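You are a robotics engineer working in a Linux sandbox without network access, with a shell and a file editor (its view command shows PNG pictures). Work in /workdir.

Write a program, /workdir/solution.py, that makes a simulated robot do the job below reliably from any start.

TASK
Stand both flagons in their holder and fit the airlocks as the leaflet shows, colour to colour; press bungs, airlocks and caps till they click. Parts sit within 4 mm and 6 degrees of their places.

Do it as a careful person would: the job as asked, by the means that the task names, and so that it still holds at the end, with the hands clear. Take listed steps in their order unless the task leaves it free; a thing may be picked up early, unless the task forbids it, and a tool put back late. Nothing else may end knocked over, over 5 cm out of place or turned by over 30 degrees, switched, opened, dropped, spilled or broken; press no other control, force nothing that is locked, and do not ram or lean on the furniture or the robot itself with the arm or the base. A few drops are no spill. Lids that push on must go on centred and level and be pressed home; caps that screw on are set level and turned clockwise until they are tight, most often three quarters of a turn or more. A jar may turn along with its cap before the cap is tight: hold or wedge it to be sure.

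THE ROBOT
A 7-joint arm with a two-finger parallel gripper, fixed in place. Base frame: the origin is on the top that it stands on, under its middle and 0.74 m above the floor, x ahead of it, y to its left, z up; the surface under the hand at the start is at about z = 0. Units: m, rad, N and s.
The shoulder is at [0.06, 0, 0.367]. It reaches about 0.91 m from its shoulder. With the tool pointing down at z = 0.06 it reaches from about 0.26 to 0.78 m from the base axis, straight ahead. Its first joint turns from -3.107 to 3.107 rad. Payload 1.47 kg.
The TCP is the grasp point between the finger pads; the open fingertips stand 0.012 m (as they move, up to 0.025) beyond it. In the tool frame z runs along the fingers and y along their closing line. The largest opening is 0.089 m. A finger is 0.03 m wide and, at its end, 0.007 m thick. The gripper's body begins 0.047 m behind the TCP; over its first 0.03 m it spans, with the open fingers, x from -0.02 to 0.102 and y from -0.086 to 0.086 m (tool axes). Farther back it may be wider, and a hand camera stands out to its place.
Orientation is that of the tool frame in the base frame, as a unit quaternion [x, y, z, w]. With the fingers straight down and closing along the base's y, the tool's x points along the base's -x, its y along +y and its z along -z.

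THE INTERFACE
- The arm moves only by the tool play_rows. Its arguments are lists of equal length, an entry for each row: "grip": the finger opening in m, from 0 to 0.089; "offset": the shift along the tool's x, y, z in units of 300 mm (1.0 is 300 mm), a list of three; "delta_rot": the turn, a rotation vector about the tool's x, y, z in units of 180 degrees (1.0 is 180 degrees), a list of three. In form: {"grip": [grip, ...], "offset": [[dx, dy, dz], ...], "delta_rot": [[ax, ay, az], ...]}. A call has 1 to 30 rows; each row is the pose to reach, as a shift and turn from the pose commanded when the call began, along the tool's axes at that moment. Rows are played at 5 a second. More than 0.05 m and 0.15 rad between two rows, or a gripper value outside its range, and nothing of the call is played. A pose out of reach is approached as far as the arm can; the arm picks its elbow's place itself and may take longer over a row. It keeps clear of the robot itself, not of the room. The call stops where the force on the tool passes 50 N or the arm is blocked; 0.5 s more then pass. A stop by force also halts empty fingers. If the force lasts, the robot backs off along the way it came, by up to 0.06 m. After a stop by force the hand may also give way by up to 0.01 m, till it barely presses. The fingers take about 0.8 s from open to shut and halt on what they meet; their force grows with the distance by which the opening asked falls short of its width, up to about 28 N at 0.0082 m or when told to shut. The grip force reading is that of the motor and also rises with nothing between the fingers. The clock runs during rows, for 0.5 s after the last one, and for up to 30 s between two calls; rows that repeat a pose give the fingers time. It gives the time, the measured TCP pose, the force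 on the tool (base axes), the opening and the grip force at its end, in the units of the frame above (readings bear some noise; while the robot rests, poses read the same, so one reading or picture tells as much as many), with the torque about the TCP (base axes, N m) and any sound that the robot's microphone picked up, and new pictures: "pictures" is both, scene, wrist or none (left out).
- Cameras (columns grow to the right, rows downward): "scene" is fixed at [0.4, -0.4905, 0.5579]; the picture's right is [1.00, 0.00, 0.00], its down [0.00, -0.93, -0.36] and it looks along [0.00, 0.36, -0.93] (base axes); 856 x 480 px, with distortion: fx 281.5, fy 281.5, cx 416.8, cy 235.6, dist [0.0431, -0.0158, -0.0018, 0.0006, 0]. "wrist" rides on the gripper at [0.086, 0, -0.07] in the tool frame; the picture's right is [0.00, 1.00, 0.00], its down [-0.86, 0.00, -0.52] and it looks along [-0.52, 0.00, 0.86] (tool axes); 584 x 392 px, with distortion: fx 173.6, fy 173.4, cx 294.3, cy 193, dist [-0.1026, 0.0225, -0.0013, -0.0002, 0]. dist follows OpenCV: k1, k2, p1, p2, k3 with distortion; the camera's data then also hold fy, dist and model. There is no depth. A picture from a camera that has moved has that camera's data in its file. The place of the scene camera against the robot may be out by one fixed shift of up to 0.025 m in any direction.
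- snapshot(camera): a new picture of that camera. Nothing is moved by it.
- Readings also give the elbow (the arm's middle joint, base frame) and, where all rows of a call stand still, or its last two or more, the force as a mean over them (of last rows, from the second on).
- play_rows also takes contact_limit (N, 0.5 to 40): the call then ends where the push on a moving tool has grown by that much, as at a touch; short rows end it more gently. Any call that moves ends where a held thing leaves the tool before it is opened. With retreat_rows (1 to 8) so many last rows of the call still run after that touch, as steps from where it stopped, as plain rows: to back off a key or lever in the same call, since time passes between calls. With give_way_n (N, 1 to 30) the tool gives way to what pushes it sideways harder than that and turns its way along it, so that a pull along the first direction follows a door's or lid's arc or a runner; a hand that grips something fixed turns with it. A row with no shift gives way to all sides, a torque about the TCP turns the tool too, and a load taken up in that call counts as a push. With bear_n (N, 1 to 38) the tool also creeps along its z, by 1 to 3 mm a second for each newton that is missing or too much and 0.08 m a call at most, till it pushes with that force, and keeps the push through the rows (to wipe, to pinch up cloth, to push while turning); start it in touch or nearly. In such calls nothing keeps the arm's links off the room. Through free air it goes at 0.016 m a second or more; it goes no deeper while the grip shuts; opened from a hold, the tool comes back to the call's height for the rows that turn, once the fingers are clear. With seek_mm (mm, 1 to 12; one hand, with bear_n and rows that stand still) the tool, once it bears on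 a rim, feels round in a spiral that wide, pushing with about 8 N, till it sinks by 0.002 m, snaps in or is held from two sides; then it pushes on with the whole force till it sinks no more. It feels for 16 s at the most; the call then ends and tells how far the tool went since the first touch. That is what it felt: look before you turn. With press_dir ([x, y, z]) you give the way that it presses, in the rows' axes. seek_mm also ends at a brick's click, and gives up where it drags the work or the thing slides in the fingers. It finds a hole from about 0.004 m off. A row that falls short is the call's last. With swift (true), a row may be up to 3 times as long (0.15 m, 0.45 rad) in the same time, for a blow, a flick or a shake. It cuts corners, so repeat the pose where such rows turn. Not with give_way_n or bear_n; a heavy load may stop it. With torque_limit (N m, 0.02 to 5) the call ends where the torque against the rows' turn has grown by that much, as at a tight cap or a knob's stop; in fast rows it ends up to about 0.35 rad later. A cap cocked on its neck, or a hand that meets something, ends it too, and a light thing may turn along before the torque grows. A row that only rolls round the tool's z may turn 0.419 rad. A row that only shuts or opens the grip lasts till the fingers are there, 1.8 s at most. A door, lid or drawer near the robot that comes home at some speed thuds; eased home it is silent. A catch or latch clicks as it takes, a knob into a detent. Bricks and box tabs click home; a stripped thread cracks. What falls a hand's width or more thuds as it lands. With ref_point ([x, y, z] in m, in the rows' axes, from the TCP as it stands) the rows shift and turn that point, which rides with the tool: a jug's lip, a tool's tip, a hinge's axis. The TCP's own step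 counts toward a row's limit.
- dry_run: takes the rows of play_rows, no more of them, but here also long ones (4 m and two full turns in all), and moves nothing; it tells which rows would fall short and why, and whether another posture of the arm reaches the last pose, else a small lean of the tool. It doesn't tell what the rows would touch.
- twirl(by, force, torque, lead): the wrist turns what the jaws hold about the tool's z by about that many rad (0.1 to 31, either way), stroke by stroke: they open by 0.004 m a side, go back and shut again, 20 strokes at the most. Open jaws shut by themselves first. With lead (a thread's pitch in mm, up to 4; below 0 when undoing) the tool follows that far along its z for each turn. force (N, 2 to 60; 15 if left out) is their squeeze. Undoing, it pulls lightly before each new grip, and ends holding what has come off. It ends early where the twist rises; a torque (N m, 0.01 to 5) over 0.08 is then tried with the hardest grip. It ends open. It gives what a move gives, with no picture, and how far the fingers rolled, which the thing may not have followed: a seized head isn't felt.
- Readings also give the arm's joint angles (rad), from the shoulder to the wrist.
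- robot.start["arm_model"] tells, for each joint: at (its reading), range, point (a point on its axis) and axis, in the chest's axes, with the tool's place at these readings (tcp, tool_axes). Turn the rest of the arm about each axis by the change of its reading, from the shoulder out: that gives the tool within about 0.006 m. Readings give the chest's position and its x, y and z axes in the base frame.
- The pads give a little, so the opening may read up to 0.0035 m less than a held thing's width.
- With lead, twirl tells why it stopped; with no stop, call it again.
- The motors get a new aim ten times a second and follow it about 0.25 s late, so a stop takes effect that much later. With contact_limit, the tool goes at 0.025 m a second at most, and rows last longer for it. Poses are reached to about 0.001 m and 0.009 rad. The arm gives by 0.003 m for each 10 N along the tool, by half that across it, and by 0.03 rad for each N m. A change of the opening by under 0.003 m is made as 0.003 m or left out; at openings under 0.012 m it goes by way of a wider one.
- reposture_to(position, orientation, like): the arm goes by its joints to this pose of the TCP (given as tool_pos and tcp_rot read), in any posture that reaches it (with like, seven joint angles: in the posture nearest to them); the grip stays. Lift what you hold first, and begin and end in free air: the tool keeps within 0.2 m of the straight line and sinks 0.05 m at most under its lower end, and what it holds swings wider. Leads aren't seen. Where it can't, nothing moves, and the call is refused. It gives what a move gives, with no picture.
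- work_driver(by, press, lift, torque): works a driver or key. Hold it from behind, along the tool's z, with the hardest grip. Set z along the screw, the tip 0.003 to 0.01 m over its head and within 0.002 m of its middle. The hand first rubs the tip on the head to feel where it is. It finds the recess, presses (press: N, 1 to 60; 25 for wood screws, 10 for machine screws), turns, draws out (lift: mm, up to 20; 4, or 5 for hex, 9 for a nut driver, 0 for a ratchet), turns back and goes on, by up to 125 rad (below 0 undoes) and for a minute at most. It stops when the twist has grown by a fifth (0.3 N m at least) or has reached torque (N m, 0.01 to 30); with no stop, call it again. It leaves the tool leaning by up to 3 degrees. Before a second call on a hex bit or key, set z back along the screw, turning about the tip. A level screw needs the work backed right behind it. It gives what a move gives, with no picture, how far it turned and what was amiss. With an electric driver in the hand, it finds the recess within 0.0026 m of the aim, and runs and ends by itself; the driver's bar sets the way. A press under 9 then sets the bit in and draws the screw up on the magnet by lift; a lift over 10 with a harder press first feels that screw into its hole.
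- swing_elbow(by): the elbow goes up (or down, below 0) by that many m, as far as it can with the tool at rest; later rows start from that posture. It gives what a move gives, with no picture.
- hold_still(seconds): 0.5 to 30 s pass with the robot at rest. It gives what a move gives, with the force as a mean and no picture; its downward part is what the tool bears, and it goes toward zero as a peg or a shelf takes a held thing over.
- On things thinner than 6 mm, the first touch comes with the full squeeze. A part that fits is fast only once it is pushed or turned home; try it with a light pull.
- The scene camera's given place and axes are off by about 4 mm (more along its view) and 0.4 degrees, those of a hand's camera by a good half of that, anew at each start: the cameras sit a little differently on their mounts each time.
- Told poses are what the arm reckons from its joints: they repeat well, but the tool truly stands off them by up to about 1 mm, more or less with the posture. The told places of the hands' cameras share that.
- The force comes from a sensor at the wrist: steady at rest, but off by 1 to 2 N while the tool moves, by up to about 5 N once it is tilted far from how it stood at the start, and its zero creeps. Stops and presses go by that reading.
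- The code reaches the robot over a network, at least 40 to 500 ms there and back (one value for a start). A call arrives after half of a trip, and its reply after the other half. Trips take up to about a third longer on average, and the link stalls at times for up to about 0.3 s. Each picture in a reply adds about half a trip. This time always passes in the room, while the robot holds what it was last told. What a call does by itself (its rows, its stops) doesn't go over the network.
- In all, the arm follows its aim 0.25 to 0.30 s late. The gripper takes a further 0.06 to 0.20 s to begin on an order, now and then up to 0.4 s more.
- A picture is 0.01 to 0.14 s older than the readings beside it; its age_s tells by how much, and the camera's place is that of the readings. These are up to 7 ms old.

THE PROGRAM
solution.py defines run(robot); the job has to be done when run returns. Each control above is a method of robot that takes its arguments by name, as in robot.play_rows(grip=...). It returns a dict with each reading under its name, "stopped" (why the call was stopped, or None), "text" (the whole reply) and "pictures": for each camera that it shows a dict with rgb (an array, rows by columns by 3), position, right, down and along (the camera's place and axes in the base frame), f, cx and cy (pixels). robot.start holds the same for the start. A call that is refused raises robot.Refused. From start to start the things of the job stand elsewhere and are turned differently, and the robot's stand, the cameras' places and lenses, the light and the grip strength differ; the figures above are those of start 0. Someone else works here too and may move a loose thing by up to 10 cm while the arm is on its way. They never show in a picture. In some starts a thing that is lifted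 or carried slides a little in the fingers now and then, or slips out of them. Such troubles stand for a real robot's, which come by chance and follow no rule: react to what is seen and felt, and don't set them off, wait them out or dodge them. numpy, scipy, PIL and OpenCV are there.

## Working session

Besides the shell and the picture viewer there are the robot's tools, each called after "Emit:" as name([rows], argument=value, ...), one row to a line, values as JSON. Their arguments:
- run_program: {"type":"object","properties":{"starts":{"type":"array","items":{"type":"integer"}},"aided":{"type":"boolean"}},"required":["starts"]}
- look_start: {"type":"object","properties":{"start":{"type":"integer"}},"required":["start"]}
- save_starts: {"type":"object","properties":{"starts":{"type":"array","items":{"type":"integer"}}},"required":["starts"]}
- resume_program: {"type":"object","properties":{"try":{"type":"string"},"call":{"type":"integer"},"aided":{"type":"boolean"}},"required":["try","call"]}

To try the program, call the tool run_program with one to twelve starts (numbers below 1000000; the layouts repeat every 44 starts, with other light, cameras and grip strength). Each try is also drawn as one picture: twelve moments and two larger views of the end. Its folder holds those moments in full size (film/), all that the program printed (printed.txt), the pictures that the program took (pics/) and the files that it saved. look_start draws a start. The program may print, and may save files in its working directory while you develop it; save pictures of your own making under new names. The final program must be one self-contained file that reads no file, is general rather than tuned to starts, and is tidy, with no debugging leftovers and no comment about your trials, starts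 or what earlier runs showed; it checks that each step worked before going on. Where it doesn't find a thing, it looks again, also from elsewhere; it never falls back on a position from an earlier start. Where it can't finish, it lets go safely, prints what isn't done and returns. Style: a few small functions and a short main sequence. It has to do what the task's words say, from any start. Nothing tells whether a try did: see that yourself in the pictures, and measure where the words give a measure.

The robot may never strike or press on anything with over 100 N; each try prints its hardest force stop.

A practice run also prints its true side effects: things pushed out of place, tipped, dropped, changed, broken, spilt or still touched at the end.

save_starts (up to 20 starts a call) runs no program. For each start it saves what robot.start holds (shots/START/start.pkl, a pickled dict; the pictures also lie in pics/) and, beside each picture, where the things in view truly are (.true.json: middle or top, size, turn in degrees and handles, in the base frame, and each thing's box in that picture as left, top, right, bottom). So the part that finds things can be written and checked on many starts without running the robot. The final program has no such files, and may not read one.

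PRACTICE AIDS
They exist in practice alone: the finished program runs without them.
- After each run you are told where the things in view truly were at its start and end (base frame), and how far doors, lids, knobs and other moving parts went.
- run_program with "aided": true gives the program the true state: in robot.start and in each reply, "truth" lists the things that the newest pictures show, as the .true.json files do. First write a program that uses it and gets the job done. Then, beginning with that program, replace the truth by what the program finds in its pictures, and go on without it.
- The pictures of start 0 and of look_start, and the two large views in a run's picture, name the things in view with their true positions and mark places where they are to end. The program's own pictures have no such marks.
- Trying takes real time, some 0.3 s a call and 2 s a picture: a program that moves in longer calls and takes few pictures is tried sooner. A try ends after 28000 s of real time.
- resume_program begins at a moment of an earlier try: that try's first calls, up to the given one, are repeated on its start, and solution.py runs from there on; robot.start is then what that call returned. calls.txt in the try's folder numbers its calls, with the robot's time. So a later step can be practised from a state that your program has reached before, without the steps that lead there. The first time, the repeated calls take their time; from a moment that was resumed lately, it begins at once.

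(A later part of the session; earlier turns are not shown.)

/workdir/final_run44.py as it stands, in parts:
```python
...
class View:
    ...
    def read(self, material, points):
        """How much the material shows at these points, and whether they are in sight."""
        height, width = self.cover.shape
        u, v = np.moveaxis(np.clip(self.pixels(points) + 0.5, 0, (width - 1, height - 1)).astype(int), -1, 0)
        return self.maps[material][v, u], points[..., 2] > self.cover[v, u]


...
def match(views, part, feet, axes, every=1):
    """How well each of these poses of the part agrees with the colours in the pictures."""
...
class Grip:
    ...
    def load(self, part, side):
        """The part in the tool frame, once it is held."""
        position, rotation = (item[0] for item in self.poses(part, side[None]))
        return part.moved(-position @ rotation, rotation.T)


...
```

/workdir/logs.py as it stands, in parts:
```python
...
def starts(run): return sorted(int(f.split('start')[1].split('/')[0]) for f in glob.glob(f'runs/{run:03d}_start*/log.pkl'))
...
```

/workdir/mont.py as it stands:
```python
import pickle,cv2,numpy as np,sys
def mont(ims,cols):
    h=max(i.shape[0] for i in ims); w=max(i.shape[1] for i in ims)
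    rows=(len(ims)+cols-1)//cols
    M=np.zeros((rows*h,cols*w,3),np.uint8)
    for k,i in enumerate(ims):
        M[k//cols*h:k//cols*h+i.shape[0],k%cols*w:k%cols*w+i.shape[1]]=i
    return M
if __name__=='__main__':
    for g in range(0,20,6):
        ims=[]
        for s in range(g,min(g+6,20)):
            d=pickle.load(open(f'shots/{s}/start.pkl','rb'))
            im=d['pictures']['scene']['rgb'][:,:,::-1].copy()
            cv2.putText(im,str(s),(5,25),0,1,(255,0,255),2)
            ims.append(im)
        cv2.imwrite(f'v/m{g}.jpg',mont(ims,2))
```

Emit:
run_program(starts=[338897,456236,838385,964888,105589,701228,72497,793037], aided=true)

```text
start 338897: the program ran to its end; ended at 1722 s after 790 calls; force stops 0; side effects: none; picture: runs/048_start338897/film.png
truly, at the start (base frame, m): flower brew flagon middle [0.192, -0.111, 0.068], turned 53.0 degrees; airlock bell middle [0.116, -0.732, 0.016], turned -60.0 degrees; root brew flagon middle [-0.008, -0.713, 0.068], turned 3.0 degrees; airlock bell middle [0.28, -0.531, 0.016], turned -106.0 degrees; yellow bung middle [0.091, -0.449, 0.014], turned -8.0 degrees; yellow airlock middle [0.014, -0.581, 0.017], turned 52.0 degrees; yellow airlock cap middle [0.123, -0.623, 0.006], turned -56.0 degrees; red bung middle [0.226, -0.375, 0.014], turned 82.0 degrees; red airlock middle [0.134, -0.292, 0.017], turned 114.0 degrees; red airlock cap middle [0.258, -0.283, 0.006], turned 162.0 degrees; airlock leaflet middle [-0.162, -0.509, 0.133], turned 89.0 degrees; airlock block middle [0.033, -0.46, 0.017], turned 90.0 degrees
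truly, at the end (base frame, m): flower brew flagon middle [0.158, -0.521, 0.08], turned -66.0 degrees; airlock bell middle [0.159, -0.399, 0.196], turned 1.0 degrees; root brew flagon middle [0.157, -0.398, 0.08], turned -36.0 degrees; yellow bung middle [0.158, -0.521, 0.147], turned -5.0 degrees; yellow airlock middle [0.158, -0.521, 0.177], turned 1.0 degrees; yellow airlock cap middle [0.158, -0.521, 0.212], turned 26.0 degrees; red bung middle [0.157, -0.398, 0.147], turned 89.0 degrees; red airlock middle [0.157, -0.398, 0.177], turned 43.0 degrees; red airlock cap middle [0.157, -0.398, 0.212], turned -5.0 degrees; airlock block middle [0.033, -0.46, 0.017], turned 90.0 degrees; airlock leaflet middle [-0.162, -0.509, 0.133], turned 89.0 degrees
Setback: PRACTICE DROP yellow bung off 4.7 h 14.
Setback: PRACTICE DROP red bung off 3.8 h 17.
Setback: PRACTICE DROP yellow bell off 3.1 h 23.
Setback: the fingers did not close on the yellow bell.
Setback: the yellow bell is not in sight.
Setback: PRACTICE DROP red bell off 2.1 h 12.
Setback: PRACTICE DROP yellow cap off 6.7 h 30.
Setback: PRACTICE DROP red cap off 6.3 h 8.
Both flagons stand in the holder with their airlocks fitted.

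start 456236: the program ran to its end; ended at 2082 s after 875 calls; force stops 0; side effects: none; picture: runs/048_start456236/film.png
truly, at the start (base frame, m): flower brew flagon middle [0.085, -0.208, 0.068], turned 80.0 degrees; airlock bell middle [0.378, -0.687, 0.016], turned 60.0 degrees; root brew flagon middle [0.366, -0.392, 0.068], turned 82.0 degrees; airlock bell middle [0.174, -0.023, 0.016], turned -180.0 degrees; yellow bung middle [0.107, -0.585, 0.014], turned 141.0 degrees; yellow airlock middle [0.305, -0.183, 0.017], turned -81.0 degrees; yellow airlock cap middle [0.262, -0.657, 0.006], turned -21.0 degrees; red bung middle [0.353, -0.517, 0.014], turned -120.0 degrees; red airlock middle [0.267, -0.652, 0.028], turned -95.0 degrees; red airlock cap middle [0.381, -0.242, 0.006], turned -62.0 degrees; airlock leaflet middle [-0.126, -0.414, 0.133], turned 90.0 degrees; airlock block middle [0.083, -0.41, 0.017], turned 90.0 degrees
truly, at the end (base frame, m): flower brew flagon middle [0.209, -0.472, 0.08], turned 154.0 degrees; airlock bell middle [0.207, -0.472, 0.196], turned 107.0 degrees; root brew flagon middle [0.208, -0.348, 0.08], turned 82.0 degrees; airlock bell middle [0.189, -0.4, 0.023], turned 70.0 degrees; yellow bung middle [0.209, -0.472, 0.147], turned 143.0 degrees; yellow airlock middle [0.209, -0.472, 0.177], turned 103.0 degrees; yellow airlock cap middle [0.262, -0.656, 0.006], turned -21.0 degrees; red bung middle [0.208, -0.348, 0.147], turned -147.0 degrees; red airlock middle [0.208, -0.348, 0.177], turned -147.0 degrees; red airlock cap middle [0.381, -0.242, 0.006], turned -62.0 degrees; leaf blotter middle [0.163, -0.792, 0.016], turned 180.0 degrees; short slatted rest middle [0.163, -0.835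, 0.007], turned 90.0 degrees; corrugated card middle [0.163, -0.878, 0.016], turned 180.0 degrees; wing nut middle [0.108, -1.005, 0.009], turned 105.0 degrees; press base middle [0.218, -1.05, 0.027], turned 90.0 degrees; leaf press leaflet middle [-0.121, -1.08, 0.133], turned 90.0 degrees
Setback: PRACTICE DROP yellow bung off 5.6 h 21.
Setback: the yellow bung is not in sight.
Setback: the yellow bung did not go in.
Setback: PRACTICE DROP red bung off 2.1 h 14.
Setback: the yellow airlock is not where it was.
Setback: PRACTICE DROP yellow bell off 2.7 h 18.
Setback: PRACTICE DROP red bell off 3.0 h 22.
Setback: there is no room to take the red bell.
Setback: there is no room to take the red bell.
Setback: there is no room to take the red bell.
Setback: there is no room to take the red bell.
Setback: there is no room to take the red bell.
Setback: there is no room to take the red bell.
Setback: the red bell is not in sight.
Stopped after too many setbacks. Not done: red bell, yellow cap, red cap

start 838385: the program ran to its end; ended at 1554 s after 693 calls; force stops 0; side effects: brew root bell on the floor; picture: runs/048_start838385/film.png
truly, at the start (base frame, m): flower brew flagon middle [0.192, -0.111, 0.068], turned 53.0 degrees; airlock bell middle [0.116, -0.732, 0.016], turned -60.0 degrees; root brew flagon middle [-0.008, -0.713, 0.068], turned 3.0 degrees; airlock bell middle [0.28, -0.531, 0.016], turned -106.0 degrees; yellow bung middle [0.091, -0.449, 0.014], turned -8.0 degrees; yellow airlock middle [0.014, -0.581, 0.017], turned 52.0 degrees; yellow airlock cap middle [0.123, -0.623, 0.006], turned -56.0 degrees; red bung middle [0.226, -0.375, 0.014], turned 82.0 degrees; red airlock middle [0.134, -0.292, 0.017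], turned 114.0 degrees; red airlock cap middle [0.258, -0.283, 0.006], turned 162.0 degrees; airlock leaflet middle [-0.162, -0.509, 0.133], turned 89.0 degrees; airlock block middle [0.033, -0.46, 0.017], turned 90.0 degrees
truly, at the end (base frame, m): flower brew flagon middle [0.158, -0.523, 0.08], turned -67.0 degrees; airlock bell middle [0.116, -0.732, 0.016], turned -60.0 degrees; root brew flagon middle [0.157, -0.399, 0.08], turned -35.0 degrees; airlock bell middle [1.882, 0.017, -0.726], turned -50.0 degrees; yellow bung middle [0.158, -0.523, 0.147], turned -58.0 degrees; yellow airlock middle [0.158, -0.523, 0.177], turned 10.0 degrees; yellow airlock cap middle [0.123, -0.623, 0.006], turned -56.0 degrees; red bung middle [0.157, -0.399, 0.147], turned 78.0 degrees; red airlock middle [0.157, -0.399, 0.177], turned 46.0 degrees; red airlock cap middle [0.258, -0.283, 0.006], turned 162.0 degrees; airlock block middle [0.033, -0.46, 0.017], turned 90.0 degrees; airlock leaflet middle [-0.162, -0.509, 0.133], turned 89.0 degrees
Setback: PRACTICE DROP yellow bung off 4.5 h 28.
Setback: PRACTICE DROP red bung off 5.9 h 19.
Setback: PRACTICE DROP yellow bell off 5.3 h 25.
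Setback: there is no room to take the yellow bell.
Setback: there is no room to take the yellow bell.
Setback: the yellow bell is not in sight.
Setback: there is no room to take the yellow bell.
Setback: the yellow bell is not in sight.
Setback: there is no room to take the yellow bell.
Setback: the yellow bell is not in sight.
Stopped after too many setbacks. Not done: yellow bell, red bell, yellow cap, red cap

start 964888: the program ran to its end; ended at 1670 s after 758 calls; force stops 0; side effects: brew flower cap is still touched; picture: runs/048_start964888/film.png
truly, at the start (base frame, m): flower brew flagon middle [0.237, -0.201, 0.068], turned 87.0 degrees; airlock bell middle [0.178, -0.643, 0.016], turned 135.0 degrees; root brew flagon middle [0.106, -0.724, 0.068], turned 104.0 degrees; airlock bell middle [0.313, -0.277, 0.016], turned -92.0 degrees; yellow bung middle [0.277, -0.713, 0.014], turned 45.0 degrees; yellow airlock middle [0.196, -0.262, 0.017], turned -85.0 degrees; yellow airlock cap middle [0.426, -0.529, 0.006], turned -125.0 degrees; red bung middle [0.213, -0.099, 0.014], turned -33.0 degrees; red airlock middle [0.089, -0.596, 0.017], turned -55.0 degrees; red airlock cap middle [0.139, -0.267, 0.006], turned 134.0 degrees; airlock leaflet middle [-0.111, -0.433, 0.133], turned 93.0 degrees; airlock block middle [0.083, -0.46, 0.017], turned 90.0 degrees
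truly, at the end (base frame, m): flower brew flagon middle [0.208, -0.521, 0.08], turned 18.0 degrees; airlock bell middle [0.209, -0.398, 0.196], turned 168.0 degrees; root brew flagon middle [0.208, -0.397, 0.08], turned 170.0 degrees; airlock bell middle [0.21, -0.518, 0.196], turned -106.0 degrees; yellow bung middle [0.208, -0.521, 0.147], turned 82.0 degrees; yellow airlock middle [0.208, -0.521, 0.177], turned -137.0 degrees; yellow airlock cap middle [0.213, -0.514, 0.418], turned -55.0 degrees; red bung middle [0.208, -0.397, 0.147], turned -17.0 degrees; red airlock middle [0.208, -0.397, 0.177], turned 29.0 degrees; red airlock cap middle [0.139, -0.267, 0.006], turned 134.0 degrees; airlock block middle [0.083, -0.46, 0.017], turned 90.0 degrees
Setback: PRACTICE DROP yellow bung off 3.9 h 19.
Setback: PRACTICE DROP red bung off 4.5 h 17.
Setback: PRACTICE DROP yellow bell off 4.6 h 26.
Setback: there is no room to take the yellow bell.
Setback: PRACTICE DROP red bell off 2.9 h 24.
Setback: the red bell is not in sight.
Setback: PRACTICE DROP yellow cap off 7.0 h 12.
Setback: there is no room to take the yellow cap.
Setback: the yellow cap is not where it was.
Setback: the yellow cap is not where it was.
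Setback: the yellow cap did not go in.
Setback: there is no room to put the yellow cap down.
Setback: there is no room to put the yellow cap down.
Setback: there is no room to put the yellow cap down.
Stopped after too many setbacks. Not done: yellow cap, red cap

start 105589: the program ran to its end; ended at 1803 s after 766 calls; force stops 0; side effects: brew flower bell on the floor; picture: runs/048_start105589/film.png
truly, at the start (base frame, m): flower brew flagon middle [0.443, -0.316, 0.068], turned 151.0 degrees; airlock bell middle [0.131, -0.595, 0.016], turned 56.0 degrees; root brew flagon middle [0.076, -0.726, 0.068], turned -61.0 degrees; airlock bell middle [0.213, -0.25, 0.016], turned -160.0 degrees; yellow bung middle [0.267, -0.654, 0.014], turned -25.0 degrees; yellow airlock middle [0.304, -0.381, 0.017], turned -141.0 degrees; yellow airlock cap middle [0.319, -0.481, 0.006], turned -123.0 degrees; red bung middle [0.304, -0.302, 0.014], turned -148.0 degrees; red airlock middle [0.186, -0.667, 0.017], turned -113.0 degrees; red airlock cap middle [0.156, -0.276, 0.006], turned 77.0 degrees; airlock block middle [0.083, -0.46, 0.017], turned 90.0 degrees; airlock leaflet middle [-0.073, -0.403, 0.133], turned 84.0 degrees
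truly, at the end (base frame, m): airlock bell middle [0.912, 0.158, -0.729], turned -46.0 degrees; yellow airlock cap middle [0.319, -0.481, 0.006], turned -123.0 degrees; red airlock middle [0.208, -0.398, 0.177], turned 163.0 degrees; red airlock cap middle [0.156, -0.276, 0.006], turned 77.0 degrees; leaf blotter middle [0.163, -0.842, 0.016], turned 180.0 degrees; short slatted rest middle [0.163, -0.885, 0.007], turned 90.0 degrees; corrugated card middle [0.163, -0.928, 0.016], turned 180.0 degrees
Setback: the yellow bung is not where it was.
Setback: PRACTICE DROP yellow bung off 4.9 h 19.
Setback: PRACTICE DROP red bung off 6.1 h 18.
Setback: PRACTICE DROP yellow bell off 3.5 h 9.
Setback: PRACTICE DROP red bell off 6.5 h 20.
Setback: the red bell is not in sight.
Setback: there is no room to take the red bell.
Setback: the red bell is not in sight.
Setback: there is no room to take the red bell.
Setback: the red bell is not where it was.
Setback: the red bell is not in sight.
Setback: the red bell is not in sight.
Stopped after too many setbacks. Not done: red bell, yellow cap, red cap

start 701228: the program ran to its end; ended at 1462 s after 781 calls; force stops 0; side effects: none; picture: runs/048_start701228/film.png
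truly, at the start (base frame, m): flower brew flagon middle [0.085, -0.208, 0.068], turned 80.0 degrees; airlock bell middle [0.378, -0.687, 0.016], turned 60.0 degrees; root brew flagon middle [0.366, -0.392, 0.068], turned 82.0 degrees; airlock bell middle [0.174, -0.023, 0.016], turned -180.0 degrees; yellow bung middle [0.107, -0.585, 0.014], turned 141.0 degrees; yellow airlock middle [0.305, -0.183, 0.017], turned -81.0 degrees; yellow airlock cap middle [0.262, -0.657, 0.006], turned -21.0 degrees; red bung middle [0.353, -0.517, 0.014], turned -120.0 degrees; red airlock middle [0.267, -0.652, 0.028], turned -95.0 degrees; red airlock cap middle [0.381, -0.242, 0.006], turned -62.0 degrees; airlock block middle [0.083, -0.41, 0.017], turned 90.0 degrees
truly, at the end (base frame, m): flower brew flagon middle [0.208, -0.473, 0.08], turned 154.0 degrees; root brew flagon middle [0.208, -0.349, 0.08], turned 53.0 degrees; yellow bung middle [0.208, -0.473, 0.147], turned 121.0 degrees; yellow airlock middle [0.208, -0.473, 0.177], turned 40.0 degrees; yellow airlock cap middle [0.208, -0.473, 0.212], turned 108.0 degrees; red bung middle [0.208, -0.349, 0.147], turned 0.0 degrees; red airlock middle [0.208, -0.349, 0.177], turned -142.0 degrees; red airlock cap middle [0.208, -0.349, 0.212], turned 20.0 degrees; airlock block middle [0.083, -0.41, 0.017], turned 90.0 degrees; airlock leaflet middle [-0.126, -0.414, 0.133], turned 90.0 degrees
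Setback: the red flagon is not where it was.
Setback: PRACTICE DROP yellow bung off 4.5 h 8.
Setback: PRACTICE DROP red bung off 2.8 h 12.
Setback: PRACTICE DROP yellow bell off 5.7 h 9.
Setback: PRACTICE DROP red bell off 3.4 h 11.
Setback: PRACTICE DROP yellow cap off 4.4 h 27.
Setback: PRACTICE DROP red cap off 5.1 h 23.
Setback: the arm was stopped on its way (the held thing left the tool; the commanded pose is now the measured one).
Both flagons stand in the holder with their airlocks fitted.

start 72497: the program ran to its end; ended at 2189 s after 887 calls; force stops 0; side effects: none; picture: runs/048_start72497/film.png
truly, at the start (base frame, m): flower brew flagon middle [0.788, 0.273, 0.068], turned -30.0 degrees; airlock bell middle [0.508, 0.121, 0.016], turned 0.0 degrees; root brew flagon middle [0.365, 0.327, 0.068], turned -125.0 degrees; airlock bell middle [0.87, 0.163, 0.016], turned 66.0 degrees; yellow bung middle [0.278, 0.189, 0.014], turned 78.0 degrees; yellow airlock middle [0.266, 0.385, 0.017], turned -53.0 degrees; yellow airlock cap middle [0.491, 0.045, 0.006], turned -37.0 degrees; red bung middle [0.564, 0.1, 0.014], turned -97.0 degrees; red airlock middle [0.745, 0.15, 0.017], turned 69.0 degrees; red airlock cap middle [0.645, 0.371, 0.006], turned 169.0 degrees; leaf blotter middle [0.158, 0.287, 0.016], turned 90.0 degrees; short slatted rest middle [0.115, 0.287, 0.007], turned 0.0 degrees; corrugated card middle [0.072, 0.287, 0.016], turned 90.0 degrees; airlock block middle [0.54, 0.367, 0.017], turned 0.0 degrees; airlock leaflet middle [0.556, 0.533, 0.133], turned -4.0 degrees
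truly, at the end (base frame, m): flower brew flagon middle [0.477, 0.243, 0.08], turned -6.0 degrees; airlock bell middle [0.478, 0.245, 0.196], turned 27.0 degrees; root brew flagon middle [0.603, 0.242, 0.08], turned 175.0 degrees; airlock bell middle [0.602, 0.244, 0.196], turned 19.0 degrees; yellow bung middle [0.477, 0.243, 0.147], turned 87.0 degrees; yellow airlock middle [0.477, 0.243, 0.177], turned -75.0 degrees; yellow airlock cap middle [0.477, 0.243, 0.212], turned -101.0 degrees; red bung middle [0.603, 0.242, 0.147], turned -61.0 degrees; red airlock middle [0.603, 0.242, 0.177], turned 119.0 degrees; red airlock cap middle [0.13, 0.069, 0.006], turned -169.0 degrees; leaf blotter middle [0.158, 0.287, 0.016], turned 90.0 degrees; short slatted rest middle [0.115, 0.287, 0.007], turned 0.0 degrees; corrugated card middle [0.072, 0.287, 0.016], turned 90.0 degrees; wing nut middle [-0.055, 0.342, 0.009], turned 15.0 degrees
Setback: PRACTICE DROP yellow bung off 4.4 h 28.
Setback: PRACTICE DROP red bung off 3.1 h 27.
Setback: PRACTICE DROP yellow bell off 4.4 h 29.
Setback: there is no room to take the yellow bell.
Setback: PRACTICE DROP red bell off 2.9 h 11.
Setback: PRACTICE DROP yellow cap off 3.3 h 9.
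Setback: there is no room to take the yellow cap.
Setback: PRACTICE DROP red cap off 5.1 h 13.
Setback: there is no room to take the red cap.
Setback: there is no room to take the red cap.
Setback: there is no room to take the red cap.
Setback: there is no room to take the red cap.
Setback: there is no room to take the red cap.
Setback: there is no room to take the red cap.
Setback: there is no room to take the red cap.
Stopped after too many setbacks. Not done: red cap

start 793037: the program ran to its end; ended at 1725 s after 816 calls; force stops 0; side effects: none; picture: runs/048_start793037/film.png
truly, at the start (base frame, m): flower brew flagon middle [0.812, 0.236, 0.068], turned -6.0 degrees; airlock bell middle [0.449, 0.418, 0.016], turned -76.0 degrees; root brew flagon middle [0.257, 0.235, 0.068], turned 116.0 degrees; airlock bell middle [0.73, 0.398, 0.016], turned 75.0 degrees; yellow bung middle [0.357, 0.274, 0.014], turned 149.0 degrees; yellow airlock middle [0.82, 0.156, 0.017], turned 169.0 degrees; yellow airlock cap middle [0.442, 0.081, 0.006], turned 134.0 degrees; red bung middle [0.721, 0.085, 0.014], turned 154.0 degrees; red airlock middle [0.449, 0.343, 0.016], turned 55.0 degrees; red airlock cap middle [0.541, 0.091, 0.006], turned 37.0 degrees
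truly, at the end (base frame, m): flower brew flagon middle [0.477, 0.243, 0.08], turned 14.0 degrees; airlock bell middle [0.477, 0.24, 0.196], turned -20.0 degrees; root brew flagon middle [0.602, 0.242, 0.08], turned 33.0 degrees; airlock bell middle [0.599, 0.241, 0.196], turned 16.0 degrees; yellow bung middle [0.477, 0.243, 0.147], turned 136.0 degrees; yellow airlock middle [0.477, 0.243, 0.177], turned 135.0 degrees; yellow airlock cap middle [0.477, 0.243, 0.212], turned 16.0 degrees; red bung middle [0.602, 0.242, 0.147], turned -170.0 degrees; red airlock middle [0.602, 0.242, 0.177], turned 15.0 degrees; red airlock cap middle [0.602, 0.242, 0.212], turned 142.0 degrees; airlock block middle [0.54, 0.367, 0.017], turned 0.0 degrees; airlock leaflet middle [0.569, 0.58, 0.133], turned -2.0 degrees
Setback: PRACTICE DROP yellow bung off 6.7 h 27.
Setback: PRACTICE DROP red bung off 6.0 h 26.
Setback: PRACTICE DROP yellow bell off 6.6 h 12.
Setback: PRACTICE DROP red bell off 2.7 h 24.
Setback: the red bell is not in sight.
Setback: PRACTICE DROP yellow cap off 6.5 h 13.
Setback: PRACTICE DROP red cap off 2.5 h 19.
Setback: the red cap met something on its way in.
Both flagons stand in the holder with their airlocks fitted.
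```

```bash
cd /workdir; cp final_run44.py solution.py
cat > t34.py <<'E'
from logs import *
import sys,re
run=int(sys.argv[1])
for s in starts(run):
    L=load(run,s); T=open(f'runs/{run:03d}_start{s}/trace.txt').read().splitlines(); print('==',s,s%44,'holder',L[-1]['centre'][:2])
    for i,l in enumerate(T):
        m=re.match(r'!! insert PRACTICE DROP (\w+) (\w+) (.*)',l)
        if not m: continue
        n=[int(x.split()[1]) for x in T[i:] if x.startswith('LOOK')][:14]; d=L[n[0]]; F=d['frame']
        before={tuple(np.round(x['centre'],2)) for e in L[:n[0]] for x in e['truth'] or [] if x['name'].endswith(m[2])}
        seen=[(k,x) for k in n for x in L[k]['truth'] or [] if x['name'].endswith(m[2]) and (m[2]=='bell' or (x['name'][0]=='r')==(m[1]=='red')) and tuple(np.round(x['centre'],2)) not in before]
        if seen: k,x=seen[0]; print('  ',m[1],m[2],m[3],'look',n[0],'->',k,((x['centre']-d['centre'])@F*1e3).round(),'r %.2f'%np.linalg.norm(x['centre'][:2]),'tilt',x['tilt'])
        else: print('  ',m[1],m[2],m[3],'look',n[0],'not seen')
E
python3 t34.py 48
```

```text
== 72497 29 holder [0.541 0.243]
   yellow bung off 4.4 h 28 look 19 -> 19 [-63.   0. 148.] r 0.54 tilt 0
   red bung off 3.1 h 27 look 26 -> 26 [ 61.  -1. 148.] r 0.65 tilt 0
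   yellow bell off 4.4 h 29 look 43 -> 43 [-176. -303.   11.] r 0.37 tilt 90
   red bell off 2.9 h 11 look 76 -> 76 [ 61.   1. 196.] r 0.65 tilt 0
   yellow cap off 3.3 h 9 look 83 -> 83 [-251. -283.    6.] r 0.29 tilt 180
   red cap off 5.1 h 13 look 137 -> 137 [-411. -174.    6.] r 0.15 tilt 180
== 105589 33 holder [ 0.208 -0.46 ]
   yellow bung off 4.9 h 19 look 32 -> 32 [-62.   0. 148.] r 0.56 tilt 0
   red bung off 6.1 h 18 look 39 -> 39 [ 61.   0. 148.] r 0.45 tilt 0
   yellow bell off 3.5 h 9 look 56 -> 56 [-62.  -2. 196.] r 0.56 tilt 0
   red bell off 6.5 h 20 look 62 -> 62 [ 618. -704. -729.] r 0.93 tilt 90
== 338897 9 holder [ 0.158 -0.46 ]
   yellow bung off 4.7 h 14 look 19 -> 19 [-61.   1. 148.] r 0.54 tilt 0
   red bung off 3.8 h 17 look 26 -> 26 [ 62.   1. 148.] r 0.43 tilt 0
   yellow bell off 3.1 h 23 look 43 -> 43 [-60.   2. 196.] r 0.54 tilt 0
   red bell off 2.1 h 12 look 79 -> 79 [ 62.   0. 196.] r 0.43 tilt 0
   yellow cap off 6.7 h 30 look 85 -> 85 [-316.   29.    6.] r 0.79 tilt 180
   red cap off 6.3 h 8 look 135 -> 146 [ 121. -178.   21.] r 0.48 tilt 90
== 456236 0 holder [ 0.208 -0.41 ]
   yellow bung off 5.6 h 21 look 19 -> 19 [-62.   0. 155.] r 0.52 tilt 29
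   red bung off 2.1 h 14 look 57 -> 57 [ 62.  -1. 148.] r 0.41 tilt 0
   yellow bell off 2.7 h 18 look 79 -> 79 [-28. -83.  11.] r 0.53 tilt 90
   red bell off 3.0 h 22 look 90 -> 90 [10. 19. 23.] r 0.44 tilt 90
== 701228 0 holder [ 0.209 -0.41 ]
   yellow bung off 4.5 h 8 look 24 -> 24 [-63.  -0. 148.] r 0.52 tilt 0
   red bung off 2.8 h 12 look 31 -> 31 [ 343. -269.   14.] r 0.48 tilt 180
   yellow bell off 5.7 h 9 look 72 -> 72 [-66.   4. 196.] r 0.52 tilt 0
   red bell off 3.4 h 11 look 78 -> 78 [ 61.   1. 196.] r 0.41 tilt 0
   yellow cap off 4.4 h 27 look 84 not seen
   red cap off 5.1 h 23 look 115 not seen
== 793037 25 holder [0.54  0.241]
   yellow bung off 6.7 h 27 look 24 -> 24 [-63.   1. 156.] r 0.54 tilt 31
   red bung off 6.0 h 26 look 34 -> 34 [ 61.   1. 156.] r 0.65 tilt 30
   yellow bell off 6.6 h 12 look 59 -> 59 [  67. -263.   11.] r 0.61 tilt 90
   red bell off 2.7 h 24 look 82 -> 82 [ 59.  -0. 196.] r 0.65 tilt 1
   yellow cap off 6.5 h 13 look 102 -> 102 [-1. 89. 21.] r 0.63 tilt 60
   red cap off 2.5 h 19 look 143 -> 143 [ 63.   6. 216.] r 0.65 tilt 22
== 838385 9 holder [ 0.158 -0.461]
   yellow bung off 4.5 h 28 look 19 -> 19 [-61.   0. 154.] r 0.55 tilt 25
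   red bung off 5.9 h 19 look 29 -> 29 [ 63.   2. 156.] r 0.43 tilt 31
   yellow bell off 5.3 h 25 look 49 -> 49 [  479. -1723.  -726.] r 1.88 tilt 90
== 964888 12 holder [ 0.209 -0.46 ]
   yellow bung off 3.9 h 19 look 19 -> 19 [-60.   1. 148.] r 0.56 tilt 0
   red bung off 4.5 h 17 look 26 -> 26 [ 63.  -0. 148.] r 0.45 tilt 0
   yellow bell off 4.6 h 26 look 43 -> 43 [-19.  70.  10.] r 0.50 tilt 90
   red bell off 2.9 h 24 look 87 -> 87 [ 62.  -0. 196.] r 0.45 tilt 0
   yellow cap off 7.0 h 12 look 107 not seen
```

```bash
cd /workdir; f(){ awk -v a="LOOK $2 " -v b="LOOK $3 " 'index($0,a)==1{p=1} index($0,b)==1{p=0} p' runs/048_start$1/trace.txt | grep -v "reposture travel\|n6 \|^LOOK.*look_at" | cut -c1-160; echo; }; f 338897 43 50; f 964888 87 91; f 793037 82 86; f 456236 19 23; f 964888 107 111; tail -52 runs/048_start964888/trace.txt | grep -v "reposture travel\|n6 \|^LOOK.*look_at" | cut -c1-160
```

```text
refine yellow bell n3 0.3 foot [ 158.1 -333.1    0. ] tilt 0.0 err [   2.1  186.9 -180. ] truetilt 0
refine yellow bell n3 0.4 foot [ 157.5 -586.6    0. ] tilt 0.0 err [ 41.5 145.4   0. ] truetilt 0
refine yellow bell n3 0.7 foot [ 141.3 -362.1   30. ] tilt 101.6 err [ -12.9  173.5 -169.2] truetilt 0
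refine yellow bell n3 0.3 foot [ 130.1 -610.3   23.5] tilt 98.2 err [ 24.1 134.    5.3] truetilt 0
refine yellow bell n3 0.5 foot [ 145.4 -589.    12.9] tilt 87.2 err [ 44.8 147.3  -2.3] truetilt 0
refine yellow bell n3 0.2 foot [  -2.3 -390.1   47.5] tilt 107.7 err [-170.9  121.3 -153.3] truetilt 0
refine yellow bell n3 0.3 foot [ 144.1 -332.2   12.9] tilt 91.5 err [   2.8  181.6 -183.5] truetilt 0
refine yellow bell n3 0.2 foot [  -1.6 -388.2   49.8] tilt 84.7 err [-155.3  147.5 -144.8] truetilt 0
refine yellow bell n3 0.0 foot [ 156.8 -549.9   46.1] tilt 72.7 err [ -13.6  -24.9 -145.1] truetilt 0
refine yellow bell n3 0.3 foot [ 158.1 -333.1    0. ] tilt 0.0 err [   2.1  186.9 -180. ] truetilt 0
refine yellow bell n3 0.4 foot [ 157.5 -586.6    0. ] tilt 0.0 err [ 41.5 145.4   0. ] truetilt 0
refine yellow bell n3 0.3 foot [ 140.7 -339.    34. ] tilt 0.0 err [ -15.3  181.  -146. ] truetilt 0
refine yellow bell n3 0.2 foot [ 135.3 -595.    12. ] tilt 0.0 err [ 19.3 137.   12. ] truetilt 0
refine yellow bell n3 0.1 foot [ -18.9 -404.3   34. ] tilt 0.0 err [-174.9  115.7 -146. ] truetilt 0
refine yellow bell n3 0.1 foot [ -17.4 -403.8   34. ] tilt 0.0 err [-173.4  116.2 -146. ] truetilt 0
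refine yellow bell n3 0.3 foot [ 138.7 -556.1   34. ] tilt 0.0 err [ -17.4  -36.1 -146. ] truetilt 0
refine yellow bell n3 0.1 foot [ 121.3 -599.5   34. ] tilt 0.0 err [  5.3 132.5  34. ] truetilt 0
refine yellow bell n3 0.1 foot [ -15.8 -363.    34. ] tilt 0.0 err [-171.8  157.  -146. ] truetilt 0
refine yellow bell n3 0.2 foot [ 147.2 -336.7   30.2] tilt 180.0 err [  -8.8  183.3 -181.8] truetilt 0
refine yellow bell n3 0.3 foot [ 157.4 -586.7   30.2] tilt 180.0 err [ 41.4 145.3  -1.8] truetilt 0
refine yellow bell n3 0.2 foot [ 140.7 -339.    64. ] tilt 180.0 err [ -15.3  181.  -148. ] truetilt 0
refine yellow bell n3 0.2 foot [ 138.9 -594.2   42. ] tilt 180.0 err [ 22.9 137.8  10. ] truetilt 0
refine yellow bell n3 0.1 foot [ -17.5 -403.5   64. ] tilt 180.0 err [-173.5  116.5 -148. ] truetilt 0
refine yellow bell n3 0.0 foot [  -6.2 -360.7   64. ] tilt 180.0 err [-162.2  159.3 -148. ] truetilt 0
refine yellow bell n3 0.1 foot [ -15.1 -404.    64. ] tilt 180.0 err [-171.1  116.  -148. ] truetilt 0
refine yellow bell n3 0.2 foot [ 138.6 -555.6   64. ] tilt 180.0 err [ -17.4  -35.6 -148. ] truetilt 0
refine yellow bell n3 0.0 foot [ 184.1 -364.1   64. ] tilt 180.0 err [  28.1  155.9 -148. ] truetilt 0

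refine red bell n3 0.5 foot [ 208.1 -334.1    0. ] tilt 0.0 err [  -0.9   63.9 -180. ] truetilt 0
refine red bell n3 0.2 foot [ 194.8 -582.8    0. ] tilt 0.0 err [ -16.2  -60.8 -180. ] truetilt 1
refine red bell n3 0.6 foot [ 203.8 -591.7   14.9] tilt 91.3 err [ -10.9  -54.1 -181.4] truetilt 1
refine red bell n3 0.3 foot [ 208.8 -326.1   11. ] tilt 87.8 err [  -6.    57.  -184.4] truetilt 0
refine red bell n3 0.3 foot [ 181.5 -583.4   44.4] tilt 106.6 err [ -23.8  -47.2 -156.2] truetilt 1
refine red bell n3 0.1 foot [  47.  -537.8   37.8] tilt 88.0 err [-171.8  -29.7 -157.6] truetilt 1
refine red bell n3 0.1 foot [  27.5 -506.3   31.1] tilt 85.9 err [-185.5   -0.1 -163.7] truetilt 1
refine red bell n3 0.2 foot [ 202.8 -342.2   17.7] tilt 103.5 err [ -11.4   70.5 -182. ] truetilt 0
refine red bell n3 1.8 foot [ 176.5 -368.2   38.3] tilt 73.2 err [ -17.5   26.5 -153.1] truetilt 0
refine red bell n3 0.1 foot [ 190.9 -327.    31.5] tilt 91.0 err [ -26.4   57.3 -164.8] truetilt 0
refine red bell n3 0.2 foot [ 202.2 -583.6   12. ] tilt 0.0 err [  -8.8  -61.6 -168. ] truetilt 1
refine red bell n3 0.5 foot [ 208.1 -334.1    0. ] tilt 0.0 err [  -0.9   63.9 -180. ] truetilt 0
refine red bell n3 0.1 foot [ 191.1 -580.1   34. ] tilt 0.0 err [ -19.9  -58.1 -146. ] truetilt 1
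refine red bell n3 0.2 foot [  35.1 -514.4   34. ] tilt 0.0 err [-175.9    7.6 -146. ] truetilt 1
refine red bell n3 0.1 foot [ 181.4 -334.1   34. ] tilt 0.0 err [ -27.6   63.9 -146. ] truetilt 0
refine red bell n3 0.1 foot [  36.5 -563.3   34. ] tilt 0.0 err [-174.5  -41.3 -146. ] truetilt 1
refine red bell n3 0.3 foot [ 183.7 -374.2   34. ] tilt 0.0 err [ -25.3   23.8 -146. ] truetilt 0
refine red bell n3 0.3 foot [ 200.2 -333.9   12. ] tilt 0.0 err [  -8.8   64.1 -168. ] truetilt 0
refine red bell n3 0.4 foot [ 207.2 -334.    30.2] tilt 180.0 err [  -1.8   64.  -181.8] truetilt 0
refine red bell n3 0.2 foot [ 208.8 -588.1   30.2] tilt 180.0 err [  -2.2  -66.1 -181.8] truetilt 1
refine red bell n3 0.1 foot [ 191.4 -581.2   64. ] tilt 180.0 err [ -19.6  -59.2 -148. ] truetilt 1
refine red bell n3 0.0 foot [  27.9 -510.7   64. ] tilt 180.0 err [-183.1   11.3 -148. ] truetilt 1
refine red bell n3 0.1 foot [ 184.3 -334.    64. ] tilt 180.0 err [ -24.7   64.  -148. ] truetilt 0
refine red bell n3 0.1 foot [  37.  -555.3   64. ] tilt 180.0 err [-174.   -33.3 -148. ] truetilt 1
refine red bell n3 0.2 foot [ 183.1 -371.4   64. ] tilt 180.0 err [ -25.9   26.6 -148. ] truetilt 0
refine red bell n3 0.2 foot [ 189.  -333.9   42. ] tilt 180.0 err [ -20.    64.1 -170. ] truetilt 0

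refine red bell n3 0.3 foot [427.1 261.1   0. ] tilt 0.0 err [ -49.9   21.1 -180. ] truetilt 0
refine red bell n3 0.3 foot [666.2 240.1   0. ] tilt 0.0 err [  67.2    0.1 -180. ] truetilt 0
refine red bell n3 0.2 foot [412.8 241.7   0. ] tilt 0.0 err [ -64.2    1.7 -180. ] truetilt 0
refine red bell n3 0.4 foot [444.8 247.4  40.8] tilt 93.5 err [ -38.2   22.2 -156.2] truetilt 0
refine red bell n3 0.4 foot [518.  442.4  41.6] tilt 81.6 err [  30.1  190.9 -152.1] truetilt 0
refine red bell n3 0.4 foot [412.7 247.2  13.5] tilt 94.8 err [ -48.3    7.  -183.8] truetilt 0
refine red bell n3 0.5 foot [669.7 228.2  13.9] tilt 87.0 err [  67.5    3.8 -181.3] truetilt 0
refine red bell n3 0.2 foot [627.8 249.1  42. ] tilt 87.9 err [  40.7   19.9 -153.4] truetilt 0
refine red bell n3 0.4 foot [505.6 443.6  43.5] tilt 80.3 err [  38.5  191.4 -149.8] truetilt 0
refine red bell n3 0.6 foot [565.5 460.4  28.9] tilt 62.3 err [ -38.5  207.2 -159.6] truetilt 0
refine red bell n3 0.2 foot [681.4 222.8  35.9] tilt 91.3 err [  66.4  -15.8 -160.5] truetilt 0
refine red bell n3 0.2 foot [637.1 247.5  34.3] tilt 111.7 err [  48.8   17.9 -167.6] truetilt 0
refine red bell n3 0.3 foot [670.7 234.6  13.8] tilt 95.5 err [  55.8   -4.  -183.7] truetilt 0
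refine red bell n3 0.0 foot [485.5 415.4  34. ] tilt 0.0 err [   8.5  175.4 -146. ] truetilt 0
refine red bell n3 0.3 foot [433.3 270.2  12. ] tilt 0.0 err [ -43.7   30.2 -168. ] truetilt 0
refine red bell n3 0.2 foot [427.2 264.1  34. ] tilt 0.0 err [ -49.8   24.1 -146. ] truetilt 0
refine red bell n3 0.0 foot [501.9 416.8  34. ] tilt 0.0 err [  24.9  176.8 -146. ] truetilt 0
refine red bell n3 0.3 foot [666.2 240.1   0. ] tilt 0.0 err [  67.2    0.1 -180. ] truetilt 0
refine red bell n3 0.2 foot [412.8 241.7   0. ] tilt 0.0 err [ -64.2    1.7 -180. ] truetilt 0
refine red bell n3 0.2 foot [629.5 275.7  34. ] tilt 0.0 err [  30.5   35.7 -146. ] truetilt 0
refine red bell n3 0.2 foot [557.1 439.4  34. ] tilt 0.0 err [ -41.9  199.4 -146. ] truetilt 0
refine red bell n3 0.1 foot [653.2 264.   12. ] tilt 0.0 err [  54.2   24.  -168. ] truetilt 0
refine red bell n3 0.2 foot [588.8 444.8  34. ] tilt 0.0 err [ -10.2  204.8 -146. ] truetilt 0
refine red bell n3 0.2 foot [479.5 411.1  64. ] tilt 180.0 err [   2.5  171.1 -148. ] truetilt 0
refine red bell n3 0.3 foot [432.2 269.8  42. ] tilt 180.0 err [ -44.8   29.8 -170. ] truetilt 0
refine red bell n3 0.1 foot [434.5 276.   64. ] tilt 180.0 err [ -42.5   36.  -148. ] truetilt 0
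refine red bell n3 0.1 foot [519.5 426.4  64. ] tilt 180.0 err [  42.5  186.4 -148. ] truetilt 0
refine red bell n3 0.2 foot [666.5 240.1  30.2] tilt 180.0 err [  67.5    0.1 -181.8] truetilt 0
refine red bell n3 0.2 foot [412.1 241.5  30.2] tilt 180.0 err [ -64.9    1.5 -181.8] truetilt 0
refine red bell n3 0.0 foot [631.8 261.8  42. ] tilt 180.0 err [  32.8   21.8 -170. ] truetilt 0
refine red bell n3 0.1 foot [559.1 439.6  64. ] tilt 180.0 err [ -39.9  199.6 -148. ] truetilt 0
refine red bell n3 0.1 foot [628.9 281.1  64. ] tilt 180.0 err [  29.9   41.1 -148. ] truetilt 0
refine red bell n3 0.3 foot [589.  443.8  64. ] tilt 180.0 err [ -10.   203.8 -148. ] truetilt 0

refine yellow bung n3 0.8 foot [ 207.  -471.1  140. ] tilt 5.4 err [-2.1  1.5 -1.6] truetilt 29
refine yellow bung n3 0.9 foot [ 206.8 -471.7  141.9] tilt 5.6 err [-2.3  1.   0.4] truetilt 29
refine yellow bung n3 0.9 foot [ 206.5 -471.7  142.8] tilt 4.9 err [-2.5  0.9  1.2] truetilt 29

refine yellow cap n3 0.0 foot [ 210.  -520.3  206.1] tilt 0.1 
refine yellow cap n3 0.0 foot [ 209.9 -520.3  212. ] tilt 0.0 
refine yellow cap n3 0.0 foot [ 209.6 -520.2  218.1] tilt 0.0 

hollowness -0.07
hollowness 0.15
search yellow cap ok [ 132.4 -483.2    0. ] [0. 0. 1.] 
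choose_grip yellow cap lean 15 flip -1 low 0.002 play 0.022 cost 6.7
choose_grip yellow cap lean 15 flip -1 low 0.002 play 0.022 cost 6.7
  737 stay grip p [ 118.6 -483.2   82.5] F [-0.7 -0.4  1.9] gap 62.8 
LOOK 151 close_in pick
refine yellow cap n1 1.4 foot [ 128.8 -484.     0. ] tilt 0.0 
refine yellow cap n1 1.3 foot [ 128.6 -483.9    0. ] tilt 0.0 
  741 shift close_in p [ 127.1 -484.4   64.1] F [-0.7 -0.7  1.7] gap 62.8 
LOOK 152 close_in pick
refine yellow cap n1 1.6 foot [ 130.2 -485.3    0. ] tilt 0.0 
refine yellow cap n1 0.3 foot [ 131.2 -496.9    0. ] tilt 0.0 
  743 shift close_in p [ 128.1 -485.5   28.3] F [-0.4 -0.3  1.7] gap 62.8 
  744 stay grip p [ 128.1 -485.5   28.3] F [-0.5 -0.4  2.2] gap 40.7 
  745 shift pick p [ 128.7 -485.1   78.5] F [-0.7 -0.4  1.5] gap 40.7 
pick yellow cap ok
LOOK 153 insert insert
sight_load [ 209.7 -520.3  255.4] [-0.   0.  57.3] err [ 0.7 -2.3  4.9] truetilt 180
align yellow airlock 0.52 [ 208.  -519.5  140. ]
sight_mouth [ 208.  -519.5  140. ] err [-0.   1.5  0. ] truetilt 0
  750 shift bring p [ 208.  -521.2  242.7] F [-0.8  0.5  4.4] gap 40.7 
  751 shift let_in p [ 208.  -521.5  242.7] F [-0.7 -0.7  1.7] gap 40.7 stopped in row 3: the force on the tool changed by as much as was asked; the commanded p
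  752 stay let_in p [ 207.2 -521.4  242.6] F [-0.7 -0.1  3.6] gap 40.7 
  753 stay let_in p [ 206.8 -519.4  242.1] F [-1.8 -0.8  4.4] gap 40.7  the tool went since the first touch: [-0.0002, 0.0022, -0.0003]
  754 stay let_in p [ 212.6 -517.3  241.8] F [-1.4  0.4  4.5] gap 40.7  the tool went since the first touch: [0.0058, 0.0018, -0.0004]
!! insert the yellow cap did not go in
!! fit the yellow cap did not go in
  755 shift let_go p [ 212.6 -517.7  290.9] F [-0.4 -0.8  0.8] gap 40.7 
!! put_down there is no room to put the yellow cap down
  756 shift let_go p [ 212.2 -517.7  341. ] F [-0.7 -0.5  0.5] gap 40.7 
!! put_down there is no room to put the yellow cap down
  757 shift let_go p [ 212.4 -518.   390.9] F [-0.9 -0.6  0.4] gap 40.7 
!! put_down there is no room to put the yellow cap down
  758 shift let_go p [ 212.5 -517.8  440.1] F [-0.8 -0.8  1. ] gap 40.7 
!! put_down there is no room to put the yellow cap down
real 2484 cpu 455
```

```bash
cd /workdir; g(){ awk -v a="LOOK $2 " -v b="LOOK $3 " 'index($0,a)==1{p=1} index($0,b)==1{p=0} p' runs/048_start$1/trace.txt | grep "^search\|^!!\|^pick\|^put_down\|^nudge\|^choose\|^insert\|^holl\|^inspect" | sed 's/ cost.*//' | uniq -c | cut -c1-150; echo; }; g 72497 43 72; g 72497 83 132;  g 338897 43 76; g 964888 43 84
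```

```text
      1 hollowness -0.26
      1 hollowness 0.15
      1 search yellow bell ok [  98.1 -105.6   13.5] [1.  0.1 0.1] err [-251.1  -44.2    4.5] truetilt 90
      4 choose_grip yellow bell none
      1 !! nudge there is no room to take the yellow bell
      1 !! fit there is no room to take the yellow bell
      1 hollowness -0.38
      1 hollowness 0.53
      1 search yellow bell ok [376.8 -70.7  11.6] [-0.7  0.7 -0. ] err [0.3 0.3 0.3] truetilt 90
      2 choose_grip yellow bell lean 75 flip -1 low 0.02 play 0.022
      1 pick yellow bell ok
      1 insert yellow bell ok

      1 hollowness -0.18
      1 hollowness 0.15
      1 search yellow cap ok [474.1 227.2   0. ] [0. 0. 1.] err [184.1 267.2  -0.5] truetilt 180
      3 choose_grip yellow cap none
      1 !! nudge there is no room to take the yellow cap
      1 !! fit there is no room to take the yellow cap
      1 hollowness 0.80
      1 hollowness 0.15
      1 search yellow cap ok [290.5 -40.   11. ] [-0. -0. -1.] err [ 0.5 -0.  -0.5] truetilt 180
      9 choose_grip yellow cap none
      1 nudge yellow cap ok
      1 hollowness -0.00
      1 hollowness 0.15
      1 hollowness 0.86
      1 hollowness 0.15
      1 search yellow cap ok [472.1   7.2  11.9] [-0. -0. -1.] err [1.1 0.2 0.4] truetilt 180
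      2 choose_grip yellow cap none
      1 choose_grip yellow cap lean 52 flip 1 low 0.002 play 0.022
      1 choose_grip yellow cap none
      2 choose_grip yellow cap lean 52 flip 1 low 0.002 play 0.022
      1 pick yellow cap ok
      2 choose_grip yellow cap lean 60 flip 1 low 0.002 play 0.022
      3 choose_grip yellow cap lean 75 flip -1 low 0.002 play 0.022
      1 choose_grip yellow cap lean 60 flip 1 low 0.002 play 0.022
      3 choose_grip yellow cap lean 60 flip -1 low 0.002 play 0.022
      1 choose_grip yellow cap lean 60 flip 1 low 0.002 play 0.022
      1 choose_grip yellow cap lean 60 flip -1 low 0.002 play 0.022
      1 choose_grip yellow cap lean 60 flip 1 low 0.002 play 0.022
      1 put_down ok
      1 hollowness 0.14
      1 hollowness 0.67
      1 search yellow cap ok [564.1  58.7  21.4] [-0.5  0.9 -0. ] err [1.3 0.4 0.4] truetilt 90
      2 choose_grip yellow cap lean 75 flip -1 low 0.002 play 0.022
      1 pick yellow cap ok

      1 hollowness -0.02
      1 hollowness 0.15
      1 search yellow bell ok [ 157.5 -585.7    0. ] [0. 0. 1.] err [ 41.5 146.3   0. ] truetilt 0
      2 choose_grip yellow bell lean 15 flip -1 low 0.02 play 0.022
      1 !! pick the fingers did not close on the yellow bell
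      1 !! fit the fingers did not close on the yellow bell
      1 !! search the yellow bell is not in sight
      1 search yellow bell ok [ 158.2 -521.   180. ] [0. 0. 1.] err [ 2.2 -1.   0. ] truetilt 0

      1 hollowness 0.12
      1 hollowness 0.15
      1 search yellow bell ok [ 149.  -469.6   11.3] [-0.7 -0.8  0. ] err [-0.5 -1.6  1.7] truetilt 90
      9 choose_grip yellow bell none
      1 nudge yellow bell ok
      1 hollowness -0.42
      1 hollowness 0.42
      1 search yellow bell ok [ 138.9 -558.3   12.2] [ 0.2  1.  -0. ] err [0.2 0.3 1.6] truetilt 90
     11 choose_grip yellow bell none
      1 nudge yellow bell ok
      1 hollowness 0.45
      1 hollowness -0.29
      1 search yellow bell ok [ 139.9 -558.6   10.8] [0.1 1.  0.2] err [0.8 1.  3.9] truetilt 90
     11 choose_grip yellow bell none
      1 nudge yellow bell ok
      1 hollowness -0.39
      1 hollowness 0.43
      1 search yellow bell ok [ 139.2 -560.1   11.5] [0.2 1.  0. ] err [ 0.6 -0.3  1.5] truetilt 90
      1 choose_grip yellow bell none
      1 !! pick there is no room to take the yellow bell
      1 !! fit there is no room to take the yellow bell
      1 hollowness 0.15
      1 hollowness -0.29
      1 search yellow bell ok [ 139.4 -559.1   11. ] [0.1 1.  0.1] err [0.7 0.7 2.4] truetilt 90
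     11 choose_grip yellow bell none
      1 nudge yellow bell ok
      1 hollowness -0.53
      1 hollowness 0.45
      1 search yellow bell ok [ 131.5 -615.8   11.7] [ 0.1  1.  -0. ] err [1.2 0.1 1.6] truetilt 90
      2 choose_grip yellow bell none
      1 choose_grip yellow bell lean 75 flip 1 low 0.002 play 0.022
      1 choose_grip yellow bell none
      2 choose_grip yellow bell lean 75 flip 1 low 0.002 play 0.022
      1 pick yellow bell ok
      2 choose_grip yellow bell lean 75 flip 1 low 0.02 play 0.022
      7 choose_grip yellow bell lean 75 flip -1 low 0.02 play 0.022
      3 choose_grip yellow bell lean 75 flip 1 low 0.02 play 0.022
      1 put_down ok
      1 hollowness -0.21
      1 hollowness 0.56
      1 search yellow bell ok [ 361.5 -293.2   11.8] [ 0.5  0.9 -0. ] err [0.3 0.7 1.6] truetilt 90
      2 choose_grip yellow bell lean 75 flip -1 low 0.02 play 0.022
      1 pick yellow bell ok
      1 insert yellow bell ok
```

```bash
cd /workdir; cat > t35.py <<'E'
import glob,re,numpy as np
R={}
for f in sorted(glob.glob('runs/0[34]*/trace.txt')):
    if int(f[5:8])<37: continue
    T=open(f).read().splitlines()
    for i,l in enumerate(T):
        m=re.match(r'search (\w+) (\w+) ok \[(.*?)\] \[.*?\] (?:err \[(.*?)\])?',l)
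        if not m: continue
        foot=np.array(m[3].split(),float)
        if foot[2]>100: continue
        err=np.linalg.norm(np.array(m[4].split(),float)) if m[4] else -1
        best=0
        for x in T[max(0,i-60):i][::-1]:
            if x.startswith('LOOK'): break
            r=re.match(r'refine \w+ \w+ n(\d+) (\S+) foot \[(.*?)\]',x)
            if r and np.linalg.norm(np.array(r[3].split(),float)-foot)<34: best=max(best,float(r[2]))
        R.setdefault((m[2],'true' if 0<=err<10 else 'FALSE' if err>0 else '?'),[]).append(best)
for k in sorted(R): print(k,sorted(R[k]))
E
python3 t35.py
```

```text
('airlock', 'FALSE') [1.1]
('airlock', 'true') [2.9, 3.0, 3.0, 3.1, 3.1, 3.1, 3.1, 3.2, 3.2, 3.2, 3.3, 3.4, 3.4, 3.4, 3.4, 3.4, 3.4, 3.4, 3.5, 3.5, 3.5, 3.5, 3.5, 3.6, 3.6, 3.6, 3.6, 3.6, 3.6, 3.6, 3.6, 3.6, 3.6, 3.6, 3.6, 3.7, 3.7, 3.7, 3.7, 3.7, 3.8, 3.8, 3.8, 3.8, 3.8, 3.8, 3.8, 3.8, 3.8, 3.8, 3.8, 3.9, 3.9, 3.9, 3.9, 3.9, 3.9, 3.9, 3.9, 4.0, 4.0, 4.0, 4.0, 4.0, 4.0, 4.0, 4.0, 4.0, 4.0, 4.1, 4.1, 4.1, 4.1, 4.1, 4.1, 4.1, 4.2, 4.2, 4.2, 4.2, 4.3, 4.3, 4.3, 4.3, 4.3, 4.3, 4.4, 4.4, 4.5, 4.5, 4.5, 4.5]
('bell', 'FALSE') [0, 0, 0, 0, 0, 0, 0, 0, 1.0, 1.1, 1.2, 1.2]
('bell', 'true') [0, 1.0, 1.2, 1.2, 1.2, 1.3, 1.3, 1.3, 1.4, 1.4, 1.5, 1.5, 1.7, 1.7, 1.7, 1.8, 1.8, 1.9, 1.9, 1.9, 1.9, 2.0, 2.1, 2.2, 2.2, 2.4]
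('bung', 'true') [1.6, 2.2, 2.3, 2.3, 2.5, 2.8, 3.0]
('cap', '?') [1.2, 1.3, 1.3, 1.7, 2.1, 2.1, 2.1, 2.2, 2.5]
('cap', 'FALSE') [1.6]
('cap', 'true') [1.3, 1.6, 1.8, 1.8, 1.8, 1.8, 1.9, 1.9, 2.0, 2.0, 2.0, 2.0, 2.0, 2.1, 2.1, 2.1, 2.1, 2.1, 2.1, 2.2, 2.2, 2.2, 2.2, 2.2, 2.3, 2.3, 2.4, 2.4, 2.4, 2.4, 2.4, 2.4, 2.5, 2.5, 2.5, 2.6, 2.6]
('flagon', 'true') [0, 1.5, 1.8, 1.9, 2.1, 2.1, 2.2, 2.4, 2.5, 2.6, 3.3, 3.6, 3.8, 3.9, 4.6, 4.7, 4.9, 4.9, 4.9, 5.4, 5.5, 5.7, 6.0]
```

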